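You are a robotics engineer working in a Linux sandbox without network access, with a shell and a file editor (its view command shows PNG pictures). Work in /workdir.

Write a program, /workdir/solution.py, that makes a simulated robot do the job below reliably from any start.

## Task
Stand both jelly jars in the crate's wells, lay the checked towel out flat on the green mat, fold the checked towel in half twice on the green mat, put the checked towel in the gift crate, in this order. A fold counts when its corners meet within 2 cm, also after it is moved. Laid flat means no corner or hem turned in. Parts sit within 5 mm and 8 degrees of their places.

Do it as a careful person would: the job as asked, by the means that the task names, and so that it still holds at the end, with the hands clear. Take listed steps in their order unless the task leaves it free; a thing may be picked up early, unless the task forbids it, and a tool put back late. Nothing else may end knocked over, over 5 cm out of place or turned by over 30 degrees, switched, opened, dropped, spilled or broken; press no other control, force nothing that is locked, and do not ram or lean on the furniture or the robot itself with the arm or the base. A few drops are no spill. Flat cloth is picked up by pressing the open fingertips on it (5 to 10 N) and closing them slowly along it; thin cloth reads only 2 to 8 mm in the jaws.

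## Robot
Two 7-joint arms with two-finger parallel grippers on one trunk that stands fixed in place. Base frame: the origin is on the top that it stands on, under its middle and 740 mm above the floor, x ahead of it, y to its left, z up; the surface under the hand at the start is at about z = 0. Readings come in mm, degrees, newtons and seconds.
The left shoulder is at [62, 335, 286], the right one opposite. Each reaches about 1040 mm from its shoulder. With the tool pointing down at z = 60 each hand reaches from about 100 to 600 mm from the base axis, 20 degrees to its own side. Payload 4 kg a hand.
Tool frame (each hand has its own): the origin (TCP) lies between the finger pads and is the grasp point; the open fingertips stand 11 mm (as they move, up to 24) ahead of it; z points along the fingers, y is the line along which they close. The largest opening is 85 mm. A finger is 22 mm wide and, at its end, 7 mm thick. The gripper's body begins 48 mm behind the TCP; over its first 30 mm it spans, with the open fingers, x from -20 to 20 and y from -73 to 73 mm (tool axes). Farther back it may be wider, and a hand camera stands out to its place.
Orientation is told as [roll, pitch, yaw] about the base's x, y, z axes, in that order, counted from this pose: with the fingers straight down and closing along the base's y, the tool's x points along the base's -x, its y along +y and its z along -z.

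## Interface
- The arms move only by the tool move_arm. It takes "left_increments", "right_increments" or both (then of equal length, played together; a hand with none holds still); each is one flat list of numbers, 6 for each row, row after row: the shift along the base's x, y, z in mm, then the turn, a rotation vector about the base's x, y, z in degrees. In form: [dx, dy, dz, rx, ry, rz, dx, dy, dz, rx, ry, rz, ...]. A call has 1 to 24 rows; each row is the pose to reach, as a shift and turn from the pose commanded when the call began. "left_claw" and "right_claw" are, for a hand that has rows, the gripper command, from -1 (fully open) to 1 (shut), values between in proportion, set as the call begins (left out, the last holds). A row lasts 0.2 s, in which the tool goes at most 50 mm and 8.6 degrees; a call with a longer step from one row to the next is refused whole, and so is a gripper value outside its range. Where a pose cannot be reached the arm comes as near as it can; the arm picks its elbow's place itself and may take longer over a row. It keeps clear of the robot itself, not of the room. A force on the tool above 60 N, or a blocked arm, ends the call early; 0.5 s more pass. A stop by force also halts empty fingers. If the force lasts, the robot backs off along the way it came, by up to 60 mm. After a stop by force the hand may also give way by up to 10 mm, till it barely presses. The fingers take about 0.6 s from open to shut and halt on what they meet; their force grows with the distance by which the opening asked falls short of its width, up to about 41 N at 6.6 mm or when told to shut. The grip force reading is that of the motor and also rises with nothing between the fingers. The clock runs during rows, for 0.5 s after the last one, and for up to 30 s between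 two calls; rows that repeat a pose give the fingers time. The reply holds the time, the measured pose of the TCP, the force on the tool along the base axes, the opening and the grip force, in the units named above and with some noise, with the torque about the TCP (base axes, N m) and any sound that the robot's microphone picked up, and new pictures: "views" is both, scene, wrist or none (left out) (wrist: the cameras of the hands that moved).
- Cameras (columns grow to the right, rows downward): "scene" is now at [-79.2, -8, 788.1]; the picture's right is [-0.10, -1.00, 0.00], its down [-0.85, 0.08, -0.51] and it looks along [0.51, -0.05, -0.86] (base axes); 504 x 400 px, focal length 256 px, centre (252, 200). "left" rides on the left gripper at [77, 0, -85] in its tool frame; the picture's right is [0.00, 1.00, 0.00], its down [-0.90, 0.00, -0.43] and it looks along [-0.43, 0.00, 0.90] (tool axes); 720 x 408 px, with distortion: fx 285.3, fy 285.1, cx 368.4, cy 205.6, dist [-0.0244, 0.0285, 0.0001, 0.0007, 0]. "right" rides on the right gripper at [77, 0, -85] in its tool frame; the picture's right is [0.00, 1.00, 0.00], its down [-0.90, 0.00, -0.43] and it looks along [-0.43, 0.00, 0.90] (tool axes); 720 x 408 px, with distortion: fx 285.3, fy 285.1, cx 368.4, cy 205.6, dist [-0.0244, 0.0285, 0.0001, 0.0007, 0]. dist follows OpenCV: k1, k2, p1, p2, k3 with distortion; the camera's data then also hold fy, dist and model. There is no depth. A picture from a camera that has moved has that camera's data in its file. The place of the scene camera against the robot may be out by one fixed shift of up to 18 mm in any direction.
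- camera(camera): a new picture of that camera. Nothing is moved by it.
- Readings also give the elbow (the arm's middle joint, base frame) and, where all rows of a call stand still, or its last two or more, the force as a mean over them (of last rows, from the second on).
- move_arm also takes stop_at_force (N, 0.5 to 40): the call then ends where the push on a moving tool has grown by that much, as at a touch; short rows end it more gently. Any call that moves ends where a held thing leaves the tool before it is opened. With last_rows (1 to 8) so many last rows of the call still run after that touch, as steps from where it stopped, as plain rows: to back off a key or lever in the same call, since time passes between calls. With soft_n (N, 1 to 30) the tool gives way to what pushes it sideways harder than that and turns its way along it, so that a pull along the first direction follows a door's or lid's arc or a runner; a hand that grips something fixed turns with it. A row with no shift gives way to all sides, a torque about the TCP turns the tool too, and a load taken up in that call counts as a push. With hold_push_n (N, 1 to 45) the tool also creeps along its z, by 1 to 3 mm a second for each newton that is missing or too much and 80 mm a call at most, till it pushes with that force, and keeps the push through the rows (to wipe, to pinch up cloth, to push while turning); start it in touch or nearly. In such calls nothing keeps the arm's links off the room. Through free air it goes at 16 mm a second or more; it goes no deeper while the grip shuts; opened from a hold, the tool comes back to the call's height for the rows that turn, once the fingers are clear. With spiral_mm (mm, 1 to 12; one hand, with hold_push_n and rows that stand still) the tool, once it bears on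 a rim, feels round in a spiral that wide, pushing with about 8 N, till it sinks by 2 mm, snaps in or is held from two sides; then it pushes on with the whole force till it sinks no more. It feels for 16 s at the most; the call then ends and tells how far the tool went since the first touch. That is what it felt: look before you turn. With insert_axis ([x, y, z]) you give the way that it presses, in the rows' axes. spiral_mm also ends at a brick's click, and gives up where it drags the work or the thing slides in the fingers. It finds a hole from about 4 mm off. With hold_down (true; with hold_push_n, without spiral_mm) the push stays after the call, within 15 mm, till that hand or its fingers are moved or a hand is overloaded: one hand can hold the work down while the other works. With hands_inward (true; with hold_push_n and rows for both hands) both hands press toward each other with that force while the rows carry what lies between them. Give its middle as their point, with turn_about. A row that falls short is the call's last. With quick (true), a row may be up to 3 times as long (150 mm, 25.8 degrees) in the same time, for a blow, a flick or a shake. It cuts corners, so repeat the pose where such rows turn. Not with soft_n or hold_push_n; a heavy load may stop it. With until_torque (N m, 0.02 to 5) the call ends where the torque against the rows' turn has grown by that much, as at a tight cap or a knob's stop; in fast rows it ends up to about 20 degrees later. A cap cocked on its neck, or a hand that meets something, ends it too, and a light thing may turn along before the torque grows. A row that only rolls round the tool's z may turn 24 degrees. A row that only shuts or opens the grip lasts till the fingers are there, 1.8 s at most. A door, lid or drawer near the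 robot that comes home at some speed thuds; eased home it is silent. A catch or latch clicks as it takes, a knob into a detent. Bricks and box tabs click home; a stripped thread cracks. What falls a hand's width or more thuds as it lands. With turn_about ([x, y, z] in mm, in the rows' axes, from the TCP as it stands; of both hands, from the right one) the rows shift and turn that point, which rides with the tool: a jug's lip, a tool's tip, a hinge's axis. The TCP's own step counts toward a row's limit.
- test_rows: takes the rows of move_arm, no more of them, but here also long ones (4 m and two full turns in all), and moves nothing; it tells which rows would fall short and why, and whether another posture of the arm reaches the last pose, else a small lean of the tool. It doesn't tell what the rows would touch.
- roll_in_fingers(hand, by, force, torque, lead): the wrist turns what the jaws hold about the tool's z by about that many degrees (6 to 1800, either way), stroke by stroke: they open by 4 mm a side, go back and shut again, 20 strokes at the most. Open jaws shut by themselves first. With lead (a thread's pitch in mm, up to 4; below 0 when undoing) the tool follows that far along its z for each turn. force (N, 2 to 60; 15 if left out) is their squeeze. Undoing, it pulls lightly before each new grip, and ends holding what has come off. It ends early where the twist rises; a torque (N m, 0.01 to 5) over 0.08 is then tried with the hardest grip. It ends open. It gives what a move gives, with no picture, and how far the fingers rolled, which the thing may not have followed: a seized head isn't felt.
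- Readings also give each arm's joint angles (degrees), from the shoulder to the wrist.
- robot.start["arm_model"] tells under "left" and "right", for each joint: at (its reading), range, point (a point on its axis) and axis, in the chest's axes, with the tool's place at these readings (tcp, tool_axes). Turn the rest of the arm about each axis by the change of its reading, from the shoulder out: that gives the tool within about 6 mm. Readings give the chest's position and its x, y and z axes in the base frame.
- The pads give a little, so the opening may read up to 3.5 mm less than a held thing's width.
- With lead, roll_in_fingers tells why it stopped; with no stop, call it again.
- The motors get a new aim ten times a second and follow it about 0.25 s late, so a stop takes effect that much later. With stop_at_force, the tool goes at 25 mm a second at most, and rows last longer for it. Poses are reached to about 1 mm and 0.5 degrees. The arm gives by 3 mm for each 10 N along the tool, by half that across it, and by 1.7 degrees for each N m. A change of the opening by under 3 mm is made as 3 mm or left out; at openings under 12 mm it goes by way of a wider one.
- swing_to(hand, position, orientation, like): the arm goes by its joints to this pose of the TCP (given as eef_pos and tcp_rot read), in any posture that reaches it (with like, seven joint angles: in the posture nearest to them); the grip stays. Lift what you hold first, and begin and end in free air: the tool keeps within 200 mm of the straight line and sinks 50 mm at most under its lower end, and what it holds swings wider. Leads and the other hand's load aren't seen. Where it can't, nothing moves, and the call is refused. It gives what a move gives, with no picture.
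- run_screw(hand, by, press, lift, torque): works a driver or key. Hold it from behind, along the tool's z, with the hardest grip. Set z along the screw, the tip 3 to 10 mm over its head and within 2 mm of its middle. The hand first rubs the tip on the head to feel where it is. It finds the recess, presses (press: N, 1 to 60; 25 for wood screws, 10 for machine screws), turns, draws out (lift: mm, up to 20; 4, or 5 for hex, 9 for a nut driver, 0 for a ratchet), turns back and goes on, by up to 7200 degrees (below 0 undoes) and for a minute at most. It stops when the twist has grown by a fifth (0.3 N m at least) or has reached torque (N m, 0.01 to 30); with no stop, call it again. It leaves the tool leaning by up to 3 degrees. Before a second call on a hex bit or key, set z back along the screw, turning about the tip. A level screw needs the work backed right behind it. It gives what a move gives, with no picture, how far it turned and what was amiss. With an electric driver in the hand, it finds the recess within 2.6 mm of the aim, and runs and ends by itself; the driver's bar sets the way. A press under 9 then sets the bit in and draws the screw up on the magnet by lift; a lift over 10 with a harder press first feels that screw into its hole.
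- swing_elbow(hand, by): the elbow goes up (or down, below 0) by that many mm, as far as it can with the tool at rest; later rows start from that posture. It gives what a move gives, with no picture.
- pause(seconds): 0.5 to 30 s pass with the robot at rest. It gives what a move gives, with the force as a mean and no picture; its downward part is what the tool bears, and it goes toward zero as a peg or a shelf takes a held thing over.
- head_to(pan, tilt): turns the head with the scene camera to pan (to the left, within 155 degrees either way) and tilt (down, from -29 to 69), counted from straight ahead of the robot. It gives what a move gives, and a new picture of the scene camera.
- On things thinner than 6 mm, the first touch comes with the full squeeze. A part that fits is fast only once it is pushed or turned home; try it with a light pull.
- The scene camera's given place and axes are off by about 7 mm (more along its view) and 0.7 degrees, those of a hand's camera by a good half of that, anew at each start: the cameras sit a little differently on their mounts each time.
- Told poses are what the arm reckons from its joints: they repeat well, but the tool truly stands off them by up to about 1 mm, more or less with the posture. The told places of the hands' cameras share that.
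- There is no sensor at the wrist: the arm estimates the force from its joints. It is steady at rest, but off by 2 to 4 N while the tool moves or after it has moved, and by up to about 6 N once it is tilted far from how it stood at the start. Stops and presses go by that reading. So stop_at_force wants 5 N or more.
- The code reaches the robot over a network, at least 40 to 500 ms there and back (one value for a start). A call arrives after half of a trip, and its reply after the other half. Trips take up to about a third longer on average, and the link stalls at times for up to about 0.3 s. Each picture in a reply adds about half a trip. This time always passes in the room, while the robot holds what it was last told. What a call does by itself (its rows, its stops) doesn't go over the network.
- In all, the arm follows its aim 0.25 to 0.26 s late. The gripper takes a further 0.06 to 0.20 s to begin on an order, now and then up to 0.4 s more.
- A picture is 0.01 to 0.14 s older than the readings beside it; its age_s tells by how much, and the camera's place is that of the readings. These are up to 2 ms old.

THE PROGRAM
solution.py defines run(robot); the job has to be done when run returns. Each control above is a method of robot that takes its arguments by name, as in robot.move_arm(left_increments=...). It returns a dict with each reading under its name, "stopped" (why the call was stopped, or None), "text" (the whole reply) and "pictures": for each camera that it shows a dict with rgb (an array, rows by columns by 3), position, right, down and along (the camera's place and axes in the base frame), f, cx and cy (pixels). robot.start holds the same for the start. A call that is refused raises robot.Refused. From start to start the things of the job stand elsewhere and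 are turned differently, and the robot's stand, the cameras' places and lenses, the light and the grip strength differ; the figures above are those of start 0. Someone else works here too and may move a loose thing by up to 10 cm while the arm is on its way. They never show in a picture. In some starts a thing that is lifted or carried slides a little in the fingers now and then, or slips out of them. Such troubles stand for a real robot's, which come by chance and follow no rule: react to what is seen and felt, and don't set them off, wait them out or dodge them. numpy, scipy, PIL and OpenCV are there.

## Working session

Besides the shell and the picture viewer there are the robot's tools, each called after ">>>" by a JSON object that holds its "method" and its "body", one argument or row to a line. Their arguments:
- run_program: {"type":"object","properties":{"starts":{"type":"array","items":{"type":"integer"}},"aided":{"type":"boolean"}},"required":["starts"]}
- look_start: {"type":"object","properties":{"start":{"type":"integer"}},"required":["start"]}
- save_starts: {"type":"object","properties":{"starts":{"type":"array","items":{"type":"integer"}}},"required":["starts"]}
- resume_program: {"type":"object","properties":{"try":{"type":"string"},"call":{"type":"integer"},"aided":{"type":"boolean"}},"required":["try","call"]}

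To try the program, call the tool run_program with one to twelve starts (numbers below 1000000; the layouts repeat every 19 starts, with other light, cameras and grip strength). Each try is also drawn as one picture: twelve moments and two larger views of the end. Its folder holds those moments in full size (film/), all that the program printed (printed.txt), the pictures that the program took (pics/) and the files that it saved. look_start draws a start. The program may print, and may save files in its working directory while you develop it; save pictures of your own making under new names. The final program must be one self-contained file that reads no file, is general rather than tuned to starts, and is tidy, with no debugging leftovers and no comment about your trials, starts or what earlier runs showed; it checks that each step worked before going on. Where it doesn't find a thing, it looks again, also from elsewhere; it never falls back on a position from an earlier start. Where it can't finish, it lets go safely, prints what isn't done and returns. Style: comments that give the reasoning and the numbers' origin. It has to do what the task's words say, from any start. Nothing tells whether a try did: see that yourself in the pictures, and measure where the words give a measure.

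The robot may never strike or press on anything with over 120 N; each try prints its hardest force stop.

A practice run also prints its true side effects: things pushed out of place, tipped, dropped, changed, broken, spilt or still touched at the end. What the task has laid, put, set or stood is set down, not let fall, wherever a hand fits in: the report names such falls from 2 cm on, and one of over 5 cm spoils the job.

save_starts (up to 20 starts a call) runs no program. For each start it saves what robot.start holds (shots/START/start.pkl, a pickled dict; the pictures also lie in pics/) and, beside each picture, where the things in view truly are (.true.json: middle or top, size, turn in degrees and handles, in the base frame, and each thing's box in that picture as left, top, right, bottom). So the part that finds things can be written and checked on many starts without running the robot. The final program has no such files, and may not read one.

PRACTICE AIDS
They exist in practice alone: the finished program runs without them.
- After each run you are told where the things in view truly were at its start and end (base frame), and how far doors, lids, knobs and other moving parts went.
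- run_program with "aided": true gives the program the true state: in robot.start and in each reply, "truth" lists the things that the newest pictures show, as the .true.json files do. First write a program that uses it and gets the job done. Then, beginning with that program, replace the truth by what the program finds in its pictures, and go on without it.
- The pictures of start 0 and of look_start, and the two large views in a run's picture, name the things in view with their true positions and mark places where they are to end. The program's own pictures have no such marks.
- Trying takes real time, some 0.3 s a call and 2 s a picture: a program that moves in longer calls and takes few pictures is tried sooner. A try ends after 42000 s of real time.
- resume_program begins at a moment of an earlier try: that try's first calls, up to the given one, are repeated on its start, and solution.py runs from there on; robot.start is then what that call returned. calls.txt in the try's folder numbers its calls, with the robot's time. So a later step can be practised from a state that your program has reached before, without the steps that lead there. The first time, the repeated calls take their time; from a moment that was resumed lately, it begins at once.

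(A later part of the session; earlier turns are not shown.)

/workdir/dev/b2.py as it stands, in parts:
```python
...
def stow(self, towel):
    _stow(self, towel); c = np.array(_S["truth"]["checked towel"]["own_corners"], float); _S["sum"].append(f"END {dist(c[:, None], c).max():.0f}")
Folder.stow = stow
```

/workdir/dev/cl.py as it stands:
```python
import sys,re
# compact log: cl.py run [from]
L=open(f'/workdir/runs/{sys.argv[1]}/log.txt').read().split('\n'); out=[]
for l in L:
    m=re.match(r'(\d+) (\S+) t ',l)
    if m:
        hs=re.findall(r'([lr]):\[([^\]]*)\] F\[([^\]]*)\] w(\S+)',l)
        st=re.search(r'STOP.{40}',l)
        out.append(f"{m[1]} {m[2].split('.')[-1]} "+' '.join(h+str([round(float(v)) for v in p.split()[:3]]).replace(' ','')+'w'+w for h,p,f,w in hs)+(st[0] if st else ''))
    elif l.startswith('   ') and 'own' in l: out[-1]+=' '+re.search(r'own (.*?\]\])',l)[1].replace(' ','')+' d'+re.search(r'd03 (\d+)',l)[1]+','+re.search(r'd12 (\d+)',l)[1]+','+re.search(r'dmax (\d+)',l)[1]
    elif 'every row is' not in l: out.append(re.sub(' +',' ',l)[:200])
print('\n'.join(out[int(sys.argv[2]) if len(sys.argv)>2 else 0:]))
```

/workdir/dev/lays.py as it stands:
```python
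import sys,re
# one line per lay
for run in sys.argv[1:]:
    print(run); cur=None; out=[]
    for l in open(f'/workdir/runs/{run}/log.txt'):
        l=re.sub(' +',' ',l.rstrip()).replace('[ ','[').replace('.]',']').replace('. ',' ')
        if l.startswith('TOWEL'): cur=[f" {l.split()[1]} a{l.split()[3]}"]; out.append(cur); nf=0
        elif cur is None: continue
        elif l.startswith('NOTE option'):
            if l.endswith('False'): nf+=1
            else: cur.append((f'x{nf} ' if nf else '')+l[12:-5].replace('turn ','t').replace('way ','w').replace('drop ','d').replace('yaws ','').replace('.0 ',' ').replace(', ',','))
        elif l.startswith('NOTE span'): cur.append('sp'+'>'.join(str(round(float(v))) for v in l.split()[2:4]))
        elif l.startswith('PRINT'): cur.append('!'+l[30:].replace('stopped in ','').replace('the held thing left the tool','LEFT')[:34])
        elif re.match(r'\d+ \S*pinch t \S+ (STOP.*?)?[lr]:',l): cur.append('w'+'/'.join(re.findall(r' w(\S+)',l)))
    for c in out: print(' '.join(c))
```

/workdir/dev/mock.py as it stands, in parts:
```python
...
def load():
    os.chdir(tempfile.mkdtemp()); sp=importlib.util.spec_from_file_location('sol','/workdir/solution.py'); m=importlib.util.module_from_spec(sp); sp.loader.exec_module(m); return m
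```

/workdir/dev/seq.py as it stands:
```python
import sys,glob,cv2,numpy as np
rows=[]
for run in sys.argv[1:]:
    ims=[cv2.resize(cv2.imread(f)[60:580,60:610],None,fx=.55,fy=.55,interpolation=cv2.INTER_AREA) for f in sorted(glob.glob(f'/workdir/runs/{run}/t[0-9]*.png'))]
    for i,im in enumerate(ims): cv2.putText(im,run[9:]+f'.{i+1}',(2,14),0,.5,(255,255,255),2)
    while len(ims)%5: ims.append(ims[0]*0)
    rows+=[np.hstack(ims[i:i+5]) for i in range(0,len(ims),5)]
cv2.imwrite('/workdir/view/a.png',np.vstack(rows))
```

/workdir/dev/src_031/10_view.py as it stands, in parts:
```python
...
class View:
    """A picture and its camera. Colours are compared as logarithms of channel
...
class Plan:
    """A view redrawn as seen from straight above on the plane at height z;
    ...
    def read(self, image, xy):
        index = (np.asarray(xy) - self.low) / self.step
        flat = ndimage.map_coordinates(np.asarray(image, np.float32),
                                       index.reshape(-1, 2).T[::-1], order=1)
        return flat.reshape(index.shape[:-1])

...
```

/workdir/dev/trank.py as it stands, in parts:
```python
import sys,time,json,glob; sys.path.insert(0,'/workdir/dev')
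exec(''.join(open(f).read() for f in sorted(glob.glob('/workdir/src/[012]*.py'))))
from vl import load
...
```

```bash
cd /workdir; python3 dev/lays.py 036_start{1,2,5,11,14}; python3 dev/seq.py 036_start{2,11,14}
```

```text
036_start1
 6 a0.18 32 [515 -191] 0 [721 -335] 0 t-74 w1 d436 [188,-134] sp160>450 !owhere to be seen whole
036_start2
 6 a0.18 38 [566 -207] 0 [697 -417] 0 t-48 w1 d436 [173,-155] sp148>376
 23 a0.65 949 [332 -311] 1 [576 -466] 0.6 t-57 w-1 d436 [102,-163] sp172>198
 43 a0.82 1142 [268 39] 1 [260 -238] 1 t2 w-1 d436 [42,-44] sp181>197
 58 a0.78 1008 [638 24] 0.7 [581 -276] 1 t10 w1 d436 [131,-149] sp192>199
 75 a0.97 1625 [257 -250] 1 [681 -242] 1 t-91 w-1L d297 [134,-137] sp329>352
 90 a0.96 1418 [445 -14] 1 [439 -439] 1 t1 w1 d297 [132,-134] sp332>356
 105 a0.95 1336 [306 32] 1 [345 -402] 0.7 t-5 w-1L d297 [46,-36] sp329>332
 121 a0.92 1502 [435 2] 1 [430 -427] 1 t0 w1 d297 [132,-138] sp329>351
 136 a0.96 1394 [306 35] 1 [311 -390] 0.8 t-1 w-1L d297 [44,-43] sp328>343
 151 a0.95 1467 [449 -14] 1 [433 -438] 1 t2 w1 d297 [131,-138] sp329>354 ! not lie flat
036_start5
 6 a0.20 18 [673 -276] 0 [667 -445] 0 t-12 w1 d436 [113,-152] !the left hand fell short
 24 a0.21 23 [199 -96] 0 [129 -303] 0 t1 w1 d436 [121,-19] sp121>151
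 39 a0.32 211 [463 -22] 0 [666 -250] 0 t-38 w-1 d436 [120,-185] sp255>331
 54 a0.58 751 [548 -136] 0 [445 -447] 1 t15 w1 d436 [78,-162] sp266>289
 69 a0.85 785 [396 -378] 1 [679 -372] 0.8 t-91 w-1 d436 [132,-135] !row 5 (left hand): LEFT; the comma
 86 a0.72 995 [450 -50] 1 [744 -37] 1 t-91 w1 d436 [232,-43] sp188>204
 105 a0.94 1491 [262 -213] 1 [688 -235] 0.8 t-87 w-1L d297 [132,-138] sp327>346
 120 a0.95 796 [168 -8] 0.8 [452 -0] 1 t-90 w1 d436 [225,-44] sp188>204
 139 a0.96 1410 [701 31] 1 [278 66] 1 t95 w-1L d297 [132,-141] sp329>341
 155 a0.96 1221 [440 16] 1 [440 -417] 0.8 t0 w1 d297 [140,-137] sp329>344 ! not lie flat
036_start11
 6 a0.23 24 [394 -274] 0 [667 -335] 0 t-85 w1 d436 [253,-121] sp168>449
 25 a0.53 194 [428 -295] 0 [493 -589] 0 t-13 w-1 d436 [72,-56] sp249>354
 41 a0.79 1406 [598 -59] 1 [539 -491] 1 t8 w1 d297 [131,-144] sp330>344
 56 a0.97 1620 [313 -16] 1 [304 -448] 1 t2 w-1L d297 [46,-43] sp334>351
 71 a0.94 1364 [401 -32] 1 [405 -462] 1 t0 w1 d297 [137,-133] sp331>350
 86 a0.96 1614 [310 -20] 1 [304 -446] 1 t1 w-1L d297 [46,-44] sp330>351
 101 a0.95 1288 [410 -49] 1 [396 -482] 0.8 t2 w1 d297 [136,-137] sp331>342
 116 a0.93 1459 [324 0] 0.8 [307 -431] 1 t3 w-1L d297 [43,-45] sp332>352
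 131 a0.95 1434 [412 -39] 1 [406 -468] 1 t1 w1 d297 [137,-135] sp331>342
 146 a0.96 1559 [317 -8] 1 [318 -437] 1 t1 w-1L d297 [46,-41] sp330>346 ! not lie flat
036_start14
 7 a0.21 29 [474 -228] 0 [694 -390] 0 t-66 w1 d436 [194,-126] sp172>392
 24 a0.53 633 [496 -48] 0 [402 -449] 1 t11 w-1 d297 [29,-60] sp319>347
 40 a0.85 1307 [576 -24] 1 [581 -458] 0.9 t0 w1 d297 [134,-135] sp324>346
 59 a0.95 1313 [302 -15] 1 [325 -443] 0.8 t-3 w-1L d297 [45,-41] sp331>351
 74 a0.98 1309 [425 -75] 1 [391 -512] 1 t4 w1 d297 [128,-144] sp335>348
 89 a0.97 1404 [298 -11] 1 [310 -439] 0.8 t-1 w-1L d297 [46,-46] sp332>352
 104 a0.97 1078 [425 -79] 1 [402 -504] 1 t3 w1 d297 [127,-139] sp332>357
 119 a0.97 1301 [305 -14] 1 [314 -437] 0.8 t-1 w-1L d297 [45,-48] sp330>352
 134 a0.95 1333 [405 -64] 1 [403 -498] 1 t0 w1 d297 [133,-138] sp332>349
 149 a0.97 1416 [308 -8] 1 [311 -436] 0.8 t-1 w-1L d297 [43,-46] sp329>346 ! not lie flat
```

View /workdir/view/a.png

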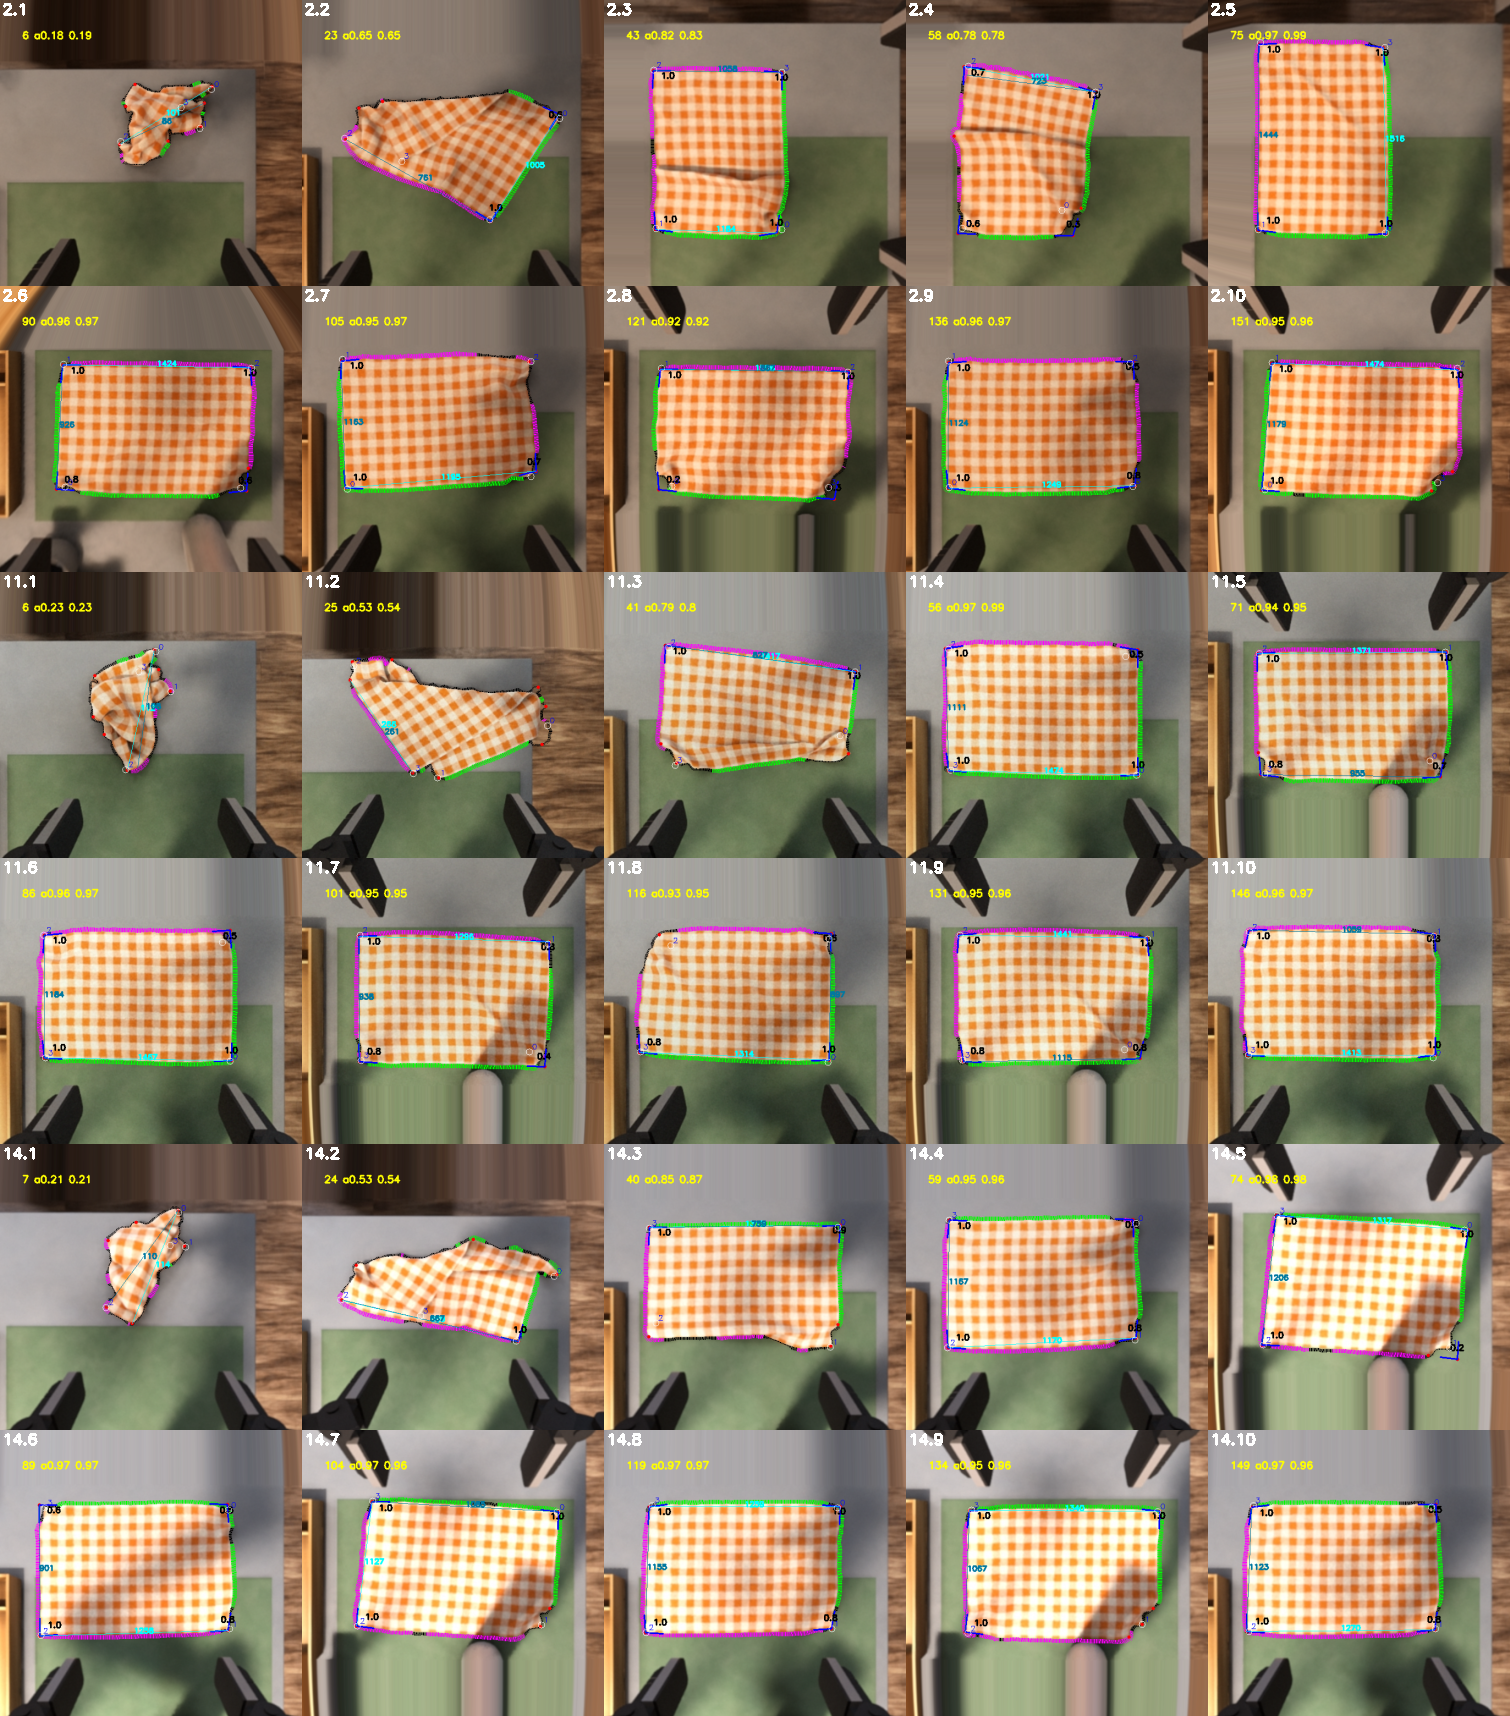

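```bash
cd /workdir; python3 dev/lays.py 036_start{7,10,4,0,3,9}; python3 dev/seq.py 036_start{7,10,3}; cp view/a.png view/b.png; cat dev/mont.py; ls runs/036_start11 | head -80
```

```text
036_start7
 6 a0.23 24 [487 -260] 0 [748 -411] 0 t-55 w1 d436 [258,-122] sp188>407
 24 a0.71 675 [518 -98] 0 [354 -385] 1 t28 w-1 d436 [42,-120] sp292>310
 39 a0.79 x2 846 [518 -17] 0.1 [509 -425] 1 t4 w1 d297 [134,-88] sp352>385
 56 a0.97 1712 [280 -44] 1 [312 -481] 1 t-4 w-1L d297 [95,-83] sp401>412
 71 a0.87 1519 [446 -50] 1 [439 -494] 1 t1 w1 d297 [93,-93] sp400>406
 86 a0.90 1765 [304 -38] 1 [302 -468] 1 t0 w-1L d297 [90,-96] sp400>404
 101 a0.89 1499 [457 -45] 1 [455 -484] 1 t0 w1 d297 [90,-90] sp403>408
 116 a0.97 1641 [304 -39] 1 [304 -474] 1 t0 w-1L d297 [91,-91] sp403>405
 131 a0.89 x1 1467 [455 -44] 1 [456 -482] 1 t0 w1 d297 [90,-89] sp404>414
 147 a0.96 1636 [300 -44] 1 [300 -481] 1 t0 w-1L d297 [90,-90] sp401>409 ! not lie flat
036_start10
 7 a0.22 22 [630 -277] 0 [692 -473] 0 t-29 w1 d436 [146,-141] sp114>217
 23 a0.53 1043 [418 -319] 1 [674 -403] 0.8 t-71 w-1 d436 [162,-9] sp223>236
 39 a0.69 703 [298 -83] 0 [659 -114] 1 t-85 w1 d297 [185,-10] sp330>367
 54 a0.97 1541 [287 -58] 1 [306 -497] 1 t-2 w-1L d297 [90,-88] sp400>405
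 69 a0.88 1502 [459 -101] 1 [456 -533] 1 t0 w1 d297 [87,-90] sp400>408
 84 a0.92 1639 [301 -86] 1 [302 -522] 1 t0 w-1L d297 [88,-92] sp401>403
 99 a0.90 1455 [458 -94] 1 [457 -532] 1 t0 w1 d297 [89,-90] sp403>411
 114 a0.97 1638 [298 -86] 1 [305 -526] 1 t-1 w-1L d297 [88,-88] sp400>404
 129 a0.89 1414 [457 -97] 1 [456 -535] 1 t0 w1 d297 [89,-92] sp403>409
 144 a0.94 1610 [300 -88] 1 [303 -529] 1 t0 w-1L d297 [87,-88] sp400>406 ! not lie flat
036_start4
 6 a0.20 20 [697 -244] 0 [628 -415] 0 t-15 w1 d436 [128,-73] sp117>116
 23 a0.21 245 [474 -50] 1 [517 -195] 0 t-13 w-1 d436 [113,-65] !the left hand fell short
 39 a0.20 82 [619 -29] 0 [595 -307] 0 t-3 w1 d436 [147,-180] sp173>323
 56 a0.41 187 [497 -102] 0 [484 -441] 0 t-4 w-1 d297 [205,-78] sp274>388
 71 a0.54 532 [427 -35] 0 [551 -126] 1 t-53 w1 d436 [140,-36] !the left hand fell short
 79 a0.57 x1 447 [549 -123] 1 [479 -277] 0 t17 w1 d436 [54,-59] !the fingers shut on nothing
 98 a0.52 552 [412 -40] 0 [538 -150] 1 t-48 w1 d436 [146,-39] sp145>135
 117 a0.80 537 [243 -33] 1 [263 -214] 0 t-3 w-1 d436 [96,-55] sp136>193
 132 a0.44 182 [407 -152] 0 [670 -262] 0 t-69 w1 d436 [166,-54] sp246>311
 147 a0.83 657 [420 -61] 0 [389 -410] 0.8 t4 w-1 d297 [68,-100] sp321>347 ! not lie flat
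036_start0
 7 a0.19 54 [507 -216] 0 [694 -414] 0 t-57 w1 d436 [148,-131] sp205>471
 23 a0.53 557 [533 -77] 0 [384 -186] 1 t71 w-1 d436 [38,-233] sp134>132
 40 a0.49 117 [277 34] 0 [593 -211] 0 t-57 w1 d297 [191,-118] sp300>405
 55 a0.50 365 [517 -49] 0 [411 -314] 1 t28 w-1 d436 [43,-214] sp208>358
 70 a0.59 1114 [598 -368] 1 [312 -450] 1 t71 w1 d436 [107,-83] sp172>185
 87 a0.73 585 [331 45] 1 [601 29] 0 t-74 w1 d436 [93,-8] sp212>215
 105 a0.68 612 [414 18] 0.8 [431 -257] 0 t-16 w-1 d436 [173,-63] sp200>219
 121 a0.65 545 [518 25] 0.8 [459 -201] 0 t25 w1 d436 [163,-102] sp179>196
 138 a0.54 437 [399 -37] 0.6 [426 -229] 0 t-20 w-1 d436 [191,-41] sp108>116
 154 a0.43 277 [512 41] 0 [461 -210] 0.6 t3 w1 d436 [145,-207] sp142>172 ! not lie flat
036_start3
 6 a0.20 63 [460 -125] 0 [681 -307] 0 t-60 w1 d436 [202,-132] sp179>466
 24 a0.50 529 [520 -96] 0 [376 -378] 1 t34 w-1 d436 [48,-215] sp246>283
 39 a0.45 143 [307 21] 0 [504 -353] 0 t-26 w1 d297 [189,-122] sp319>387
 56 a0.58 1022 [359 -322] 1 [608 -427] 1 t-62 w-1 d436 [68,-102] sp147>190
 76 a0.71 554 [244 25] 0.8 [249 -234] 0 t-11 w-1 d436 [180,-92] sp206>240
 91 a0.76 693 [621 53] 0.7 [606 -246] 1 t2 w1 d436 [178,-184] sp174>185
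 107 a0.78 936 [698 49] 1 [691 -238] 1 t3 w1 d436 [182,-180] sp168>184
 123 a0.74 490 [694 49] 1 [351 19] 0 t76 w-1 d297 [87,-168] sp280>363
 138 a0.94 1386 [609 19] 1 [556 -411] 1 t7 w1 d297 [175,-191] sp313>330
 153 a0.94 646 [349 53] 0 [321 -382] 0.6 t0 w-1 d297 [174,-173] sp308>330 ! not lie flat
036_start9
 6 a0.23 80 [637 -221] 0 [636 -420] 0 t-12 w1 d436 [118,-154] sp120>185
 22 a0.48 378 [486 -295] 1 [660 -278] 0 t-111 w-1 d436 [102,-149] sp98>118
 42 a0.45 x2 155 [259 33] 0.4 [605 30] 0 t-82 w1 d297 [102,-37] sp244>328
 59 a0.80 765 [360 41] 0 [346 -368] 1 t9 w-1 d297 [70,-178] sp332>362
 74 a0.86 533 [301 -207] 0 [310 -407] 0.8 t13 w-1 d436 [90,-176] sp143>155
 92 a0.61 567 [278 -254] 1 [500 -246] 0 t-105 w-1 d436 [272,0] sp175>198
 110 a0.68 407 [611 24] 0.6 [612 -172] 0 t17 w1 d436 [184,-121] sp123>125
 126 a0.63 172 [311 -159] 0.6 [713 -185] 0 t-88 w-1 d297 [81,-115] sp289>325
 143 a0.82 688 [535 46] 1 [542 -259] 0 t8 w1 d436 [182,-95] sp241>254
 160 a0.79 590 [687 37] 0.8 [713 -228] 0 t3 w1 d436 [183,-78] sp216>230 ! not lie flat
import sys, cv2, numpy as np
# usage: mont.py out cols scale files...
out,cols,sc=sys.argv[1],int(sys.argv[2]),float(sys.argv[3])
ims=[]
for f in sys.argv[4:]:
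    im=cv2.imread(f); im=cv2.resize(im,None,fx=sc,fy=sc,interpolation=cv2.INTER_AREA if sc<1 else cv2.INTER_CUBIC)
    cv2.putText(im,f.split('/')[-1][:-4],(4,14),0,0.5,(0,255,255),1); ims.append(im)
H=max(i.shape[0] for i in ims); W=max(i.shape[1] for i in ims)
ims=[cv2.copyMakeBorder(i,0,H-i.shape[0],0,W-i.shape[1],0) for i in ims]
while len(ims)%cols: ims.append(np.zeros_like(ims[0]))
cv2.imwrite(out,np.vstack([np.hstack(ims[j:j+cols]) for j in range(0,len(ims),cols)]))
calls.txt
film
film.png
log.txt
p001_look_left.json
p001_look_left.png
p001_look_right.json
p001_look_right.png
p003_look_left.json
p003_look_left.png
p003_look_right.json
p003_look_right.png
p005_look_left.json
p005_look_left.png
p005_look_right.json
p005_look_right.png
p016_lay_out_scene.json
p016_lay_out_scene.png
p020_smooth_out_left.json
p020_smooth_out_left.png
p020_smooth_out_right.json
p020_smooth_out_right.png
p022_look_left.json
p022_look_left.png
p022_look_right.json
p022_look_right.png
p024_look_left.json
p024_look_left.png
p024_look_right.json
p024_look_right.png
p033_lay_out_scene.json
p033_lay_out_scene.png
p037_smooth_out_left.json
p037_smooth_out_left.png
p037_smooth_out_right.json
p037_smooth_out_right.png
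p039_look_left.json
p039_look_left.png
p039_look_right.json
p039_look_right.png
p049_lay_out_scene.json
p049_lay_out_scene.png
p053_smooth_out_left.json
p053_smooth_out_left.png
p053_smooth_out_right.json
p053_smooth_out_right.png
p055_look_left.json
p055_look_left.png
p055_look_right.json
p055_look_right.png
p064_lay_out_scene.json
p064_lay_out_scene.png
p068_smooth_out_left.json
p068_smooth_out_left.png
p068_smooth_out_right.json
p068_smooth_out_right.png
p070_look_left.json
p070_look_left.png
p070_look_right.json
p070_look_right.png
p079_lay_out_scene.json
p079_lay_out_scene.png
p083_smooth_out_left.json
p083_smooth_out_left.png
p083_smooth_out_right.json
p083_smooth_out_right.png
p085_look_left.json
p085_look_left.png
p085_look_right.json
p085_look_right.png
p094_lay_out_scene.json
p094_lay_out_scene.png
p098_smooth_out_left.json
p098_smooth_out_left.png
p098_smooth_out_right.json
p098_smooth_out_right.png
p100_look_left.json
p100_look_left.png
p100_look_right.json
p100_look_right.png
```

View /workdir/view/b.png

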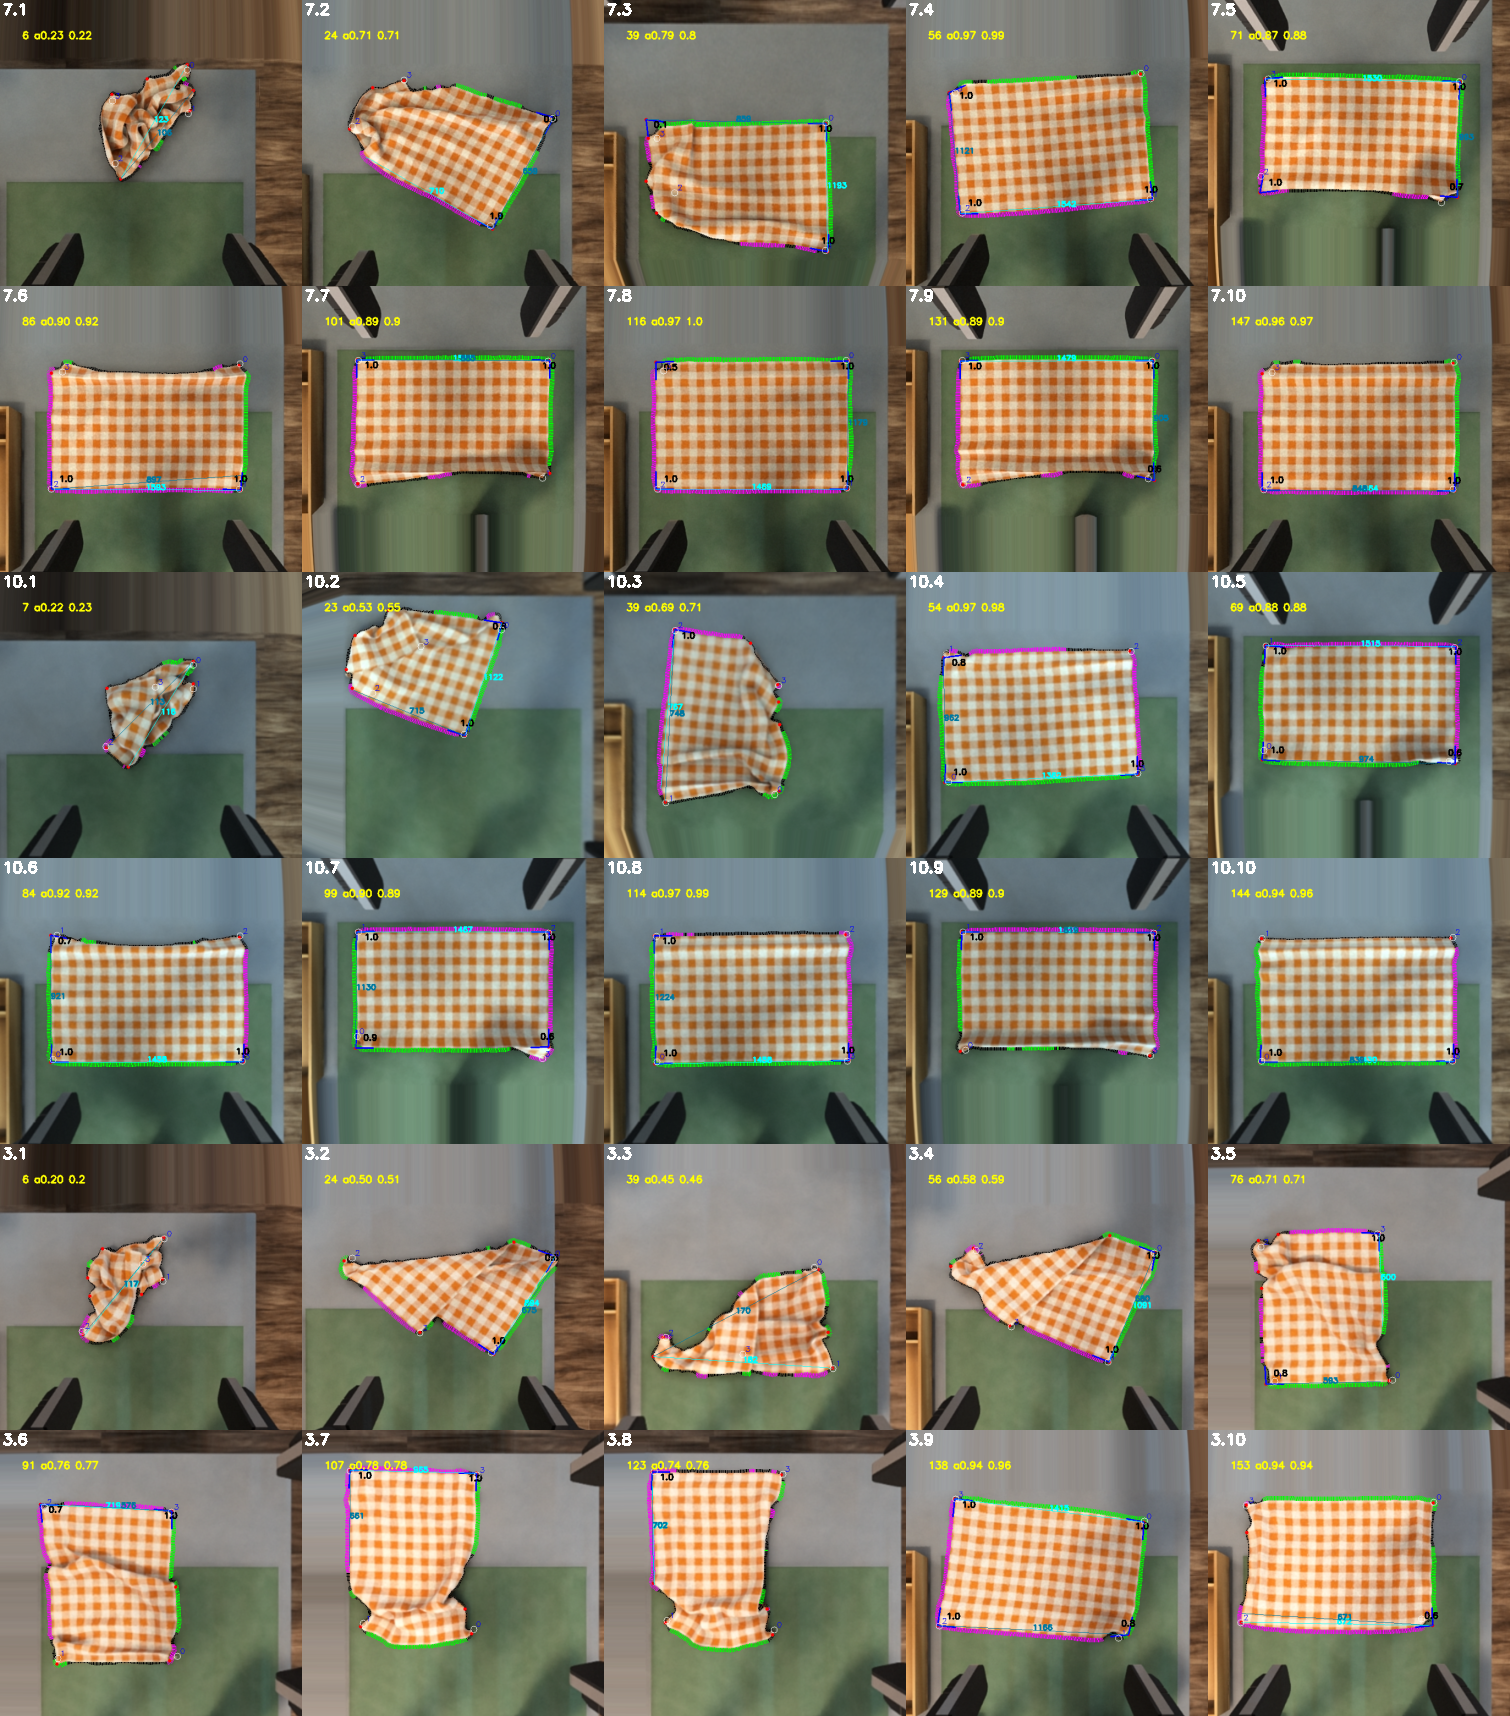

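```bash
cd /workdir; cat > dev/zoom.py <<'E'
import sys,glob,json,cv2,numpy as np,importlib.util,types
# zoom.py out cols run:call ...   raw right/left look pictures cropped to the towel
src=''.join(open(f).read() for f in sorted(glob.glob('/workdir/src/[012]*.py'))); M=types.ModuleType('m'); exec(src,M.__dict__)
ims=[]
for a in sys.argv[3:]:
    run,call=a.split(':'); f=glob.glob(f'/workdir/runs/{run}/p{int(call):03d}_*_right.png')[0]
    J=json.load(open(f[:-4]+'.json')); p=J['cam']; p['rgb']=cv2.imread(f)[...,::-1]; v=M.View(p,'right')
    t=[t for t in J['truth'] if 'towel' in t['name']][0]; c=np.array(t['own_corners'],float); m=c[:,:2].mean(0)
    P=M.Plan(v,m-(180,250),m+(180,250),3,.7); im=np.ascontiguousarray(P.rgb[...,::-1].astype(np.uint8).transpose(1,0,2)[::-1,::-1])
    for q in c:
        i=((q[:2]-P.low)/P.step).astype(int); cv2.circle(im,(int(im.shape[1]-1-i[1]),int(im.shape[0]-1-i[0])),3,(255,0,0),1); cv2.putText(im,str(int(q[2])),(int(im.shape[1]+5-i[1]),int(im.shape[0]-1-i[0])),0,.4,(255,0,0),1)
    cv2.putText(im,a,(4,14),0,.5,(0,255,255),1); ims.append(im[:510,:710])
n=int(sys.argv[2])
while len(ims)%n: ims.append(ims[0]*0)
cv2.imwrite(sys.argv[1],np.vstack([np.hstack(ims[i:i+n]) for i in range(0,len(ims),n)]))
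E
R=runs/036_start7; ls $R | grep smooth | grep png | tr '\n' ' '; R2=runs/036_start11; python3 dev/mont.py view/a.png 4 0.55 $R/p068_smooth*.png $R/p083_smooth*.png $R/p098_smooth*.png $R/p113_smooth*.png $R2/p053_smooth*.png $R2/p068_smooth*.png $R2/p083_smooth*.png $R2/p098_smooth*.png $R2/p113_smooth*.png $R2/p128_smooth*.png
```

```text
p019_smooth_out_left.png p019_smooth_out_right.png p036_smooth_out_left.png p036_smooth_out_right.png p053_smooth_out_left.png p053_smooth_out_right.png p068_smooth_out_left.png p068_smooth_out_right.png p083_smooth_out_left.png p083_smooth_out_right.png p098_smooth_out_left.png p098_smooth_out_right.png p113_smooth_out_left.png p113_smooth_out_right.png p128_smooth_out_left.png p128_smooth_out_right.png p144_smooth_out_left.png p144_smooth_out_right.png p159_smooth_out_left.png p159_smooth_out_right.png 
```

View /workdir/view/a.png

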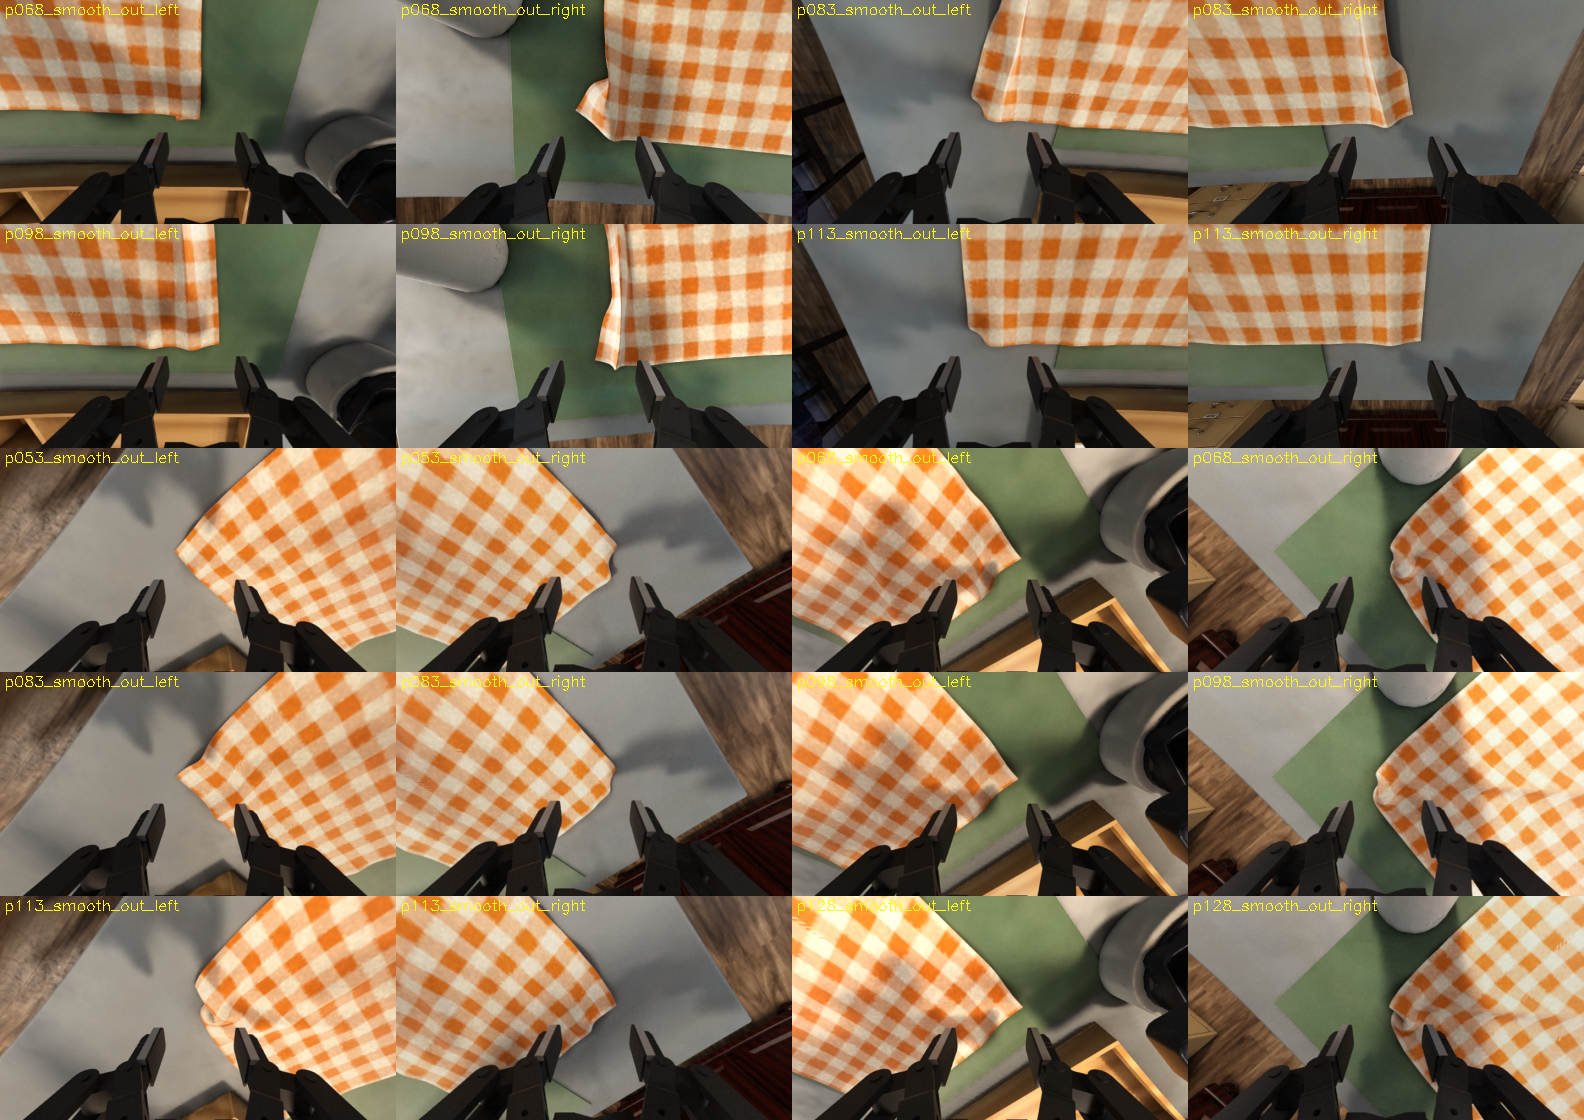

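```bash
cd /workdir; python3 dev/cl.py 036_start1 | head -30; ls runs/036_start1/film; R=runs/036_start1; python3 dev/mont.py view/a.png 3 0.75 $R/p005_look_right.png $R/p01*_lay_out_scene.png $R/p0*smooth*.png $R/film/0[1-4]*.png
```

```text
1 look l[420,270,341]w85.2 r[421,-270,341]w85.2
2 look l[402,224,293]w85.2 r[402,-277,292]w85.2
3 look l[390,196,262]w85.2 r[391,-281,262]w85.2
NOTE survey [np.float64(191.0), np.float64(93.0)] [ 283.9 -220.9 -0. ] [302.2 184.8 -0. ] {'left': array([ 2. , 0.4, -3.3, 0. , 0.2, 0.1]), 'right': array([-2. , 2.8, 4.2, -0.1, -0.2, 0.3])}
5 look l[420,199,260]w85.2 r[418,-281,311]w85.2
6 swing 
TOWEL 6 area 0.18 open 0.19 top 82.0 own [[711, -332, 23], [637, -345, 1], [519, -190, 2], [674, -308, 37]] d03 46 d12 195 d01 78 d23 198 dmax 240
NOTE quad [[491.0, -364.0], [720.0, -334.0], [655.0, -156.0], [492.0, -199.0]] sides [230.8 189.6 168.1 164.8] lacking [87. 1.2 13.2 9.6] area 0.176
NOTE option 32 [ 515. -191.] 0.0 [ 721. -335.] 0.0 turn -74 way 1 drop 436.0 yaws [188, -134] True
8 pinch l[519,-225,70]w48.5 r[696,-311,70]w48.0
9 pinch l[520,-225,9]w48.5 r[696,-311,7]w48.5
10 pinch l[526,-249,4]w48.7 r[680,-295,2]w48.7
11 pinch l[525,-251,7]w2.4 r[680,-294,6]w4.3
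12 try_move l[525,-249,22]w1.9 r[678,-294,23]w2.4
13 lay_out l[176,-133,430]w1.9 r[176,-293,432]w2.4
14 lay_out l[176,-14,431]w1.9 r[175,-412,431]w2.4
15 lay_out l[176,14,431]w0.5 r[175,-440,432]w2.4STOP stopped in row 6 (left hand): the held 
NOTE span 160.0763319637085 449.5405014713962 476.0
16 lay_out l[557,-56,7]w0.5 r[564,-508,16]w2.4
17 smooth_out l[557,-56,1]w0.5 r[559,-505,18]w2.4
18 smooth_out l[579,-46,-3]w54.5 r[546,-527,13]w54.0
19 smooth_out l[579,-46,57]w54.5 r[546,-526,60]w54.0 [[292,-487,-739],[95,-502,-739],[403,-428,-739],[417,-687,-739]] d236,317,371
21 look l[420,199,260]w85.2 r[289,-216,313]w84.7
22 look l[420,199,260]w85.2 r[330,-337,310]w85.2
23 look l[420,199,260]w85.2 r[540,-337,310]w85.2
24 look l[420,199,260]w85.2 r[540,-96,310]w85.2
25 look l[420,199,260]w85.2 r[330,-98,310]w85.2
26 look l[420,199,260]w85.2 r[330,-538,310]w84.7
27 look l[420,199,260]w85.2 r[520,-536,310]w85.2
PRINT Not done: the towel is nowhere to be seen whole
00_0s.png
01_9s.png
02_22s.png
03_28s.png
04_39s.png
05_52s.png
06_54s.png
07_64s.png
08_74s.png
09_81s.png
10_100s.png
11_100s.png
```

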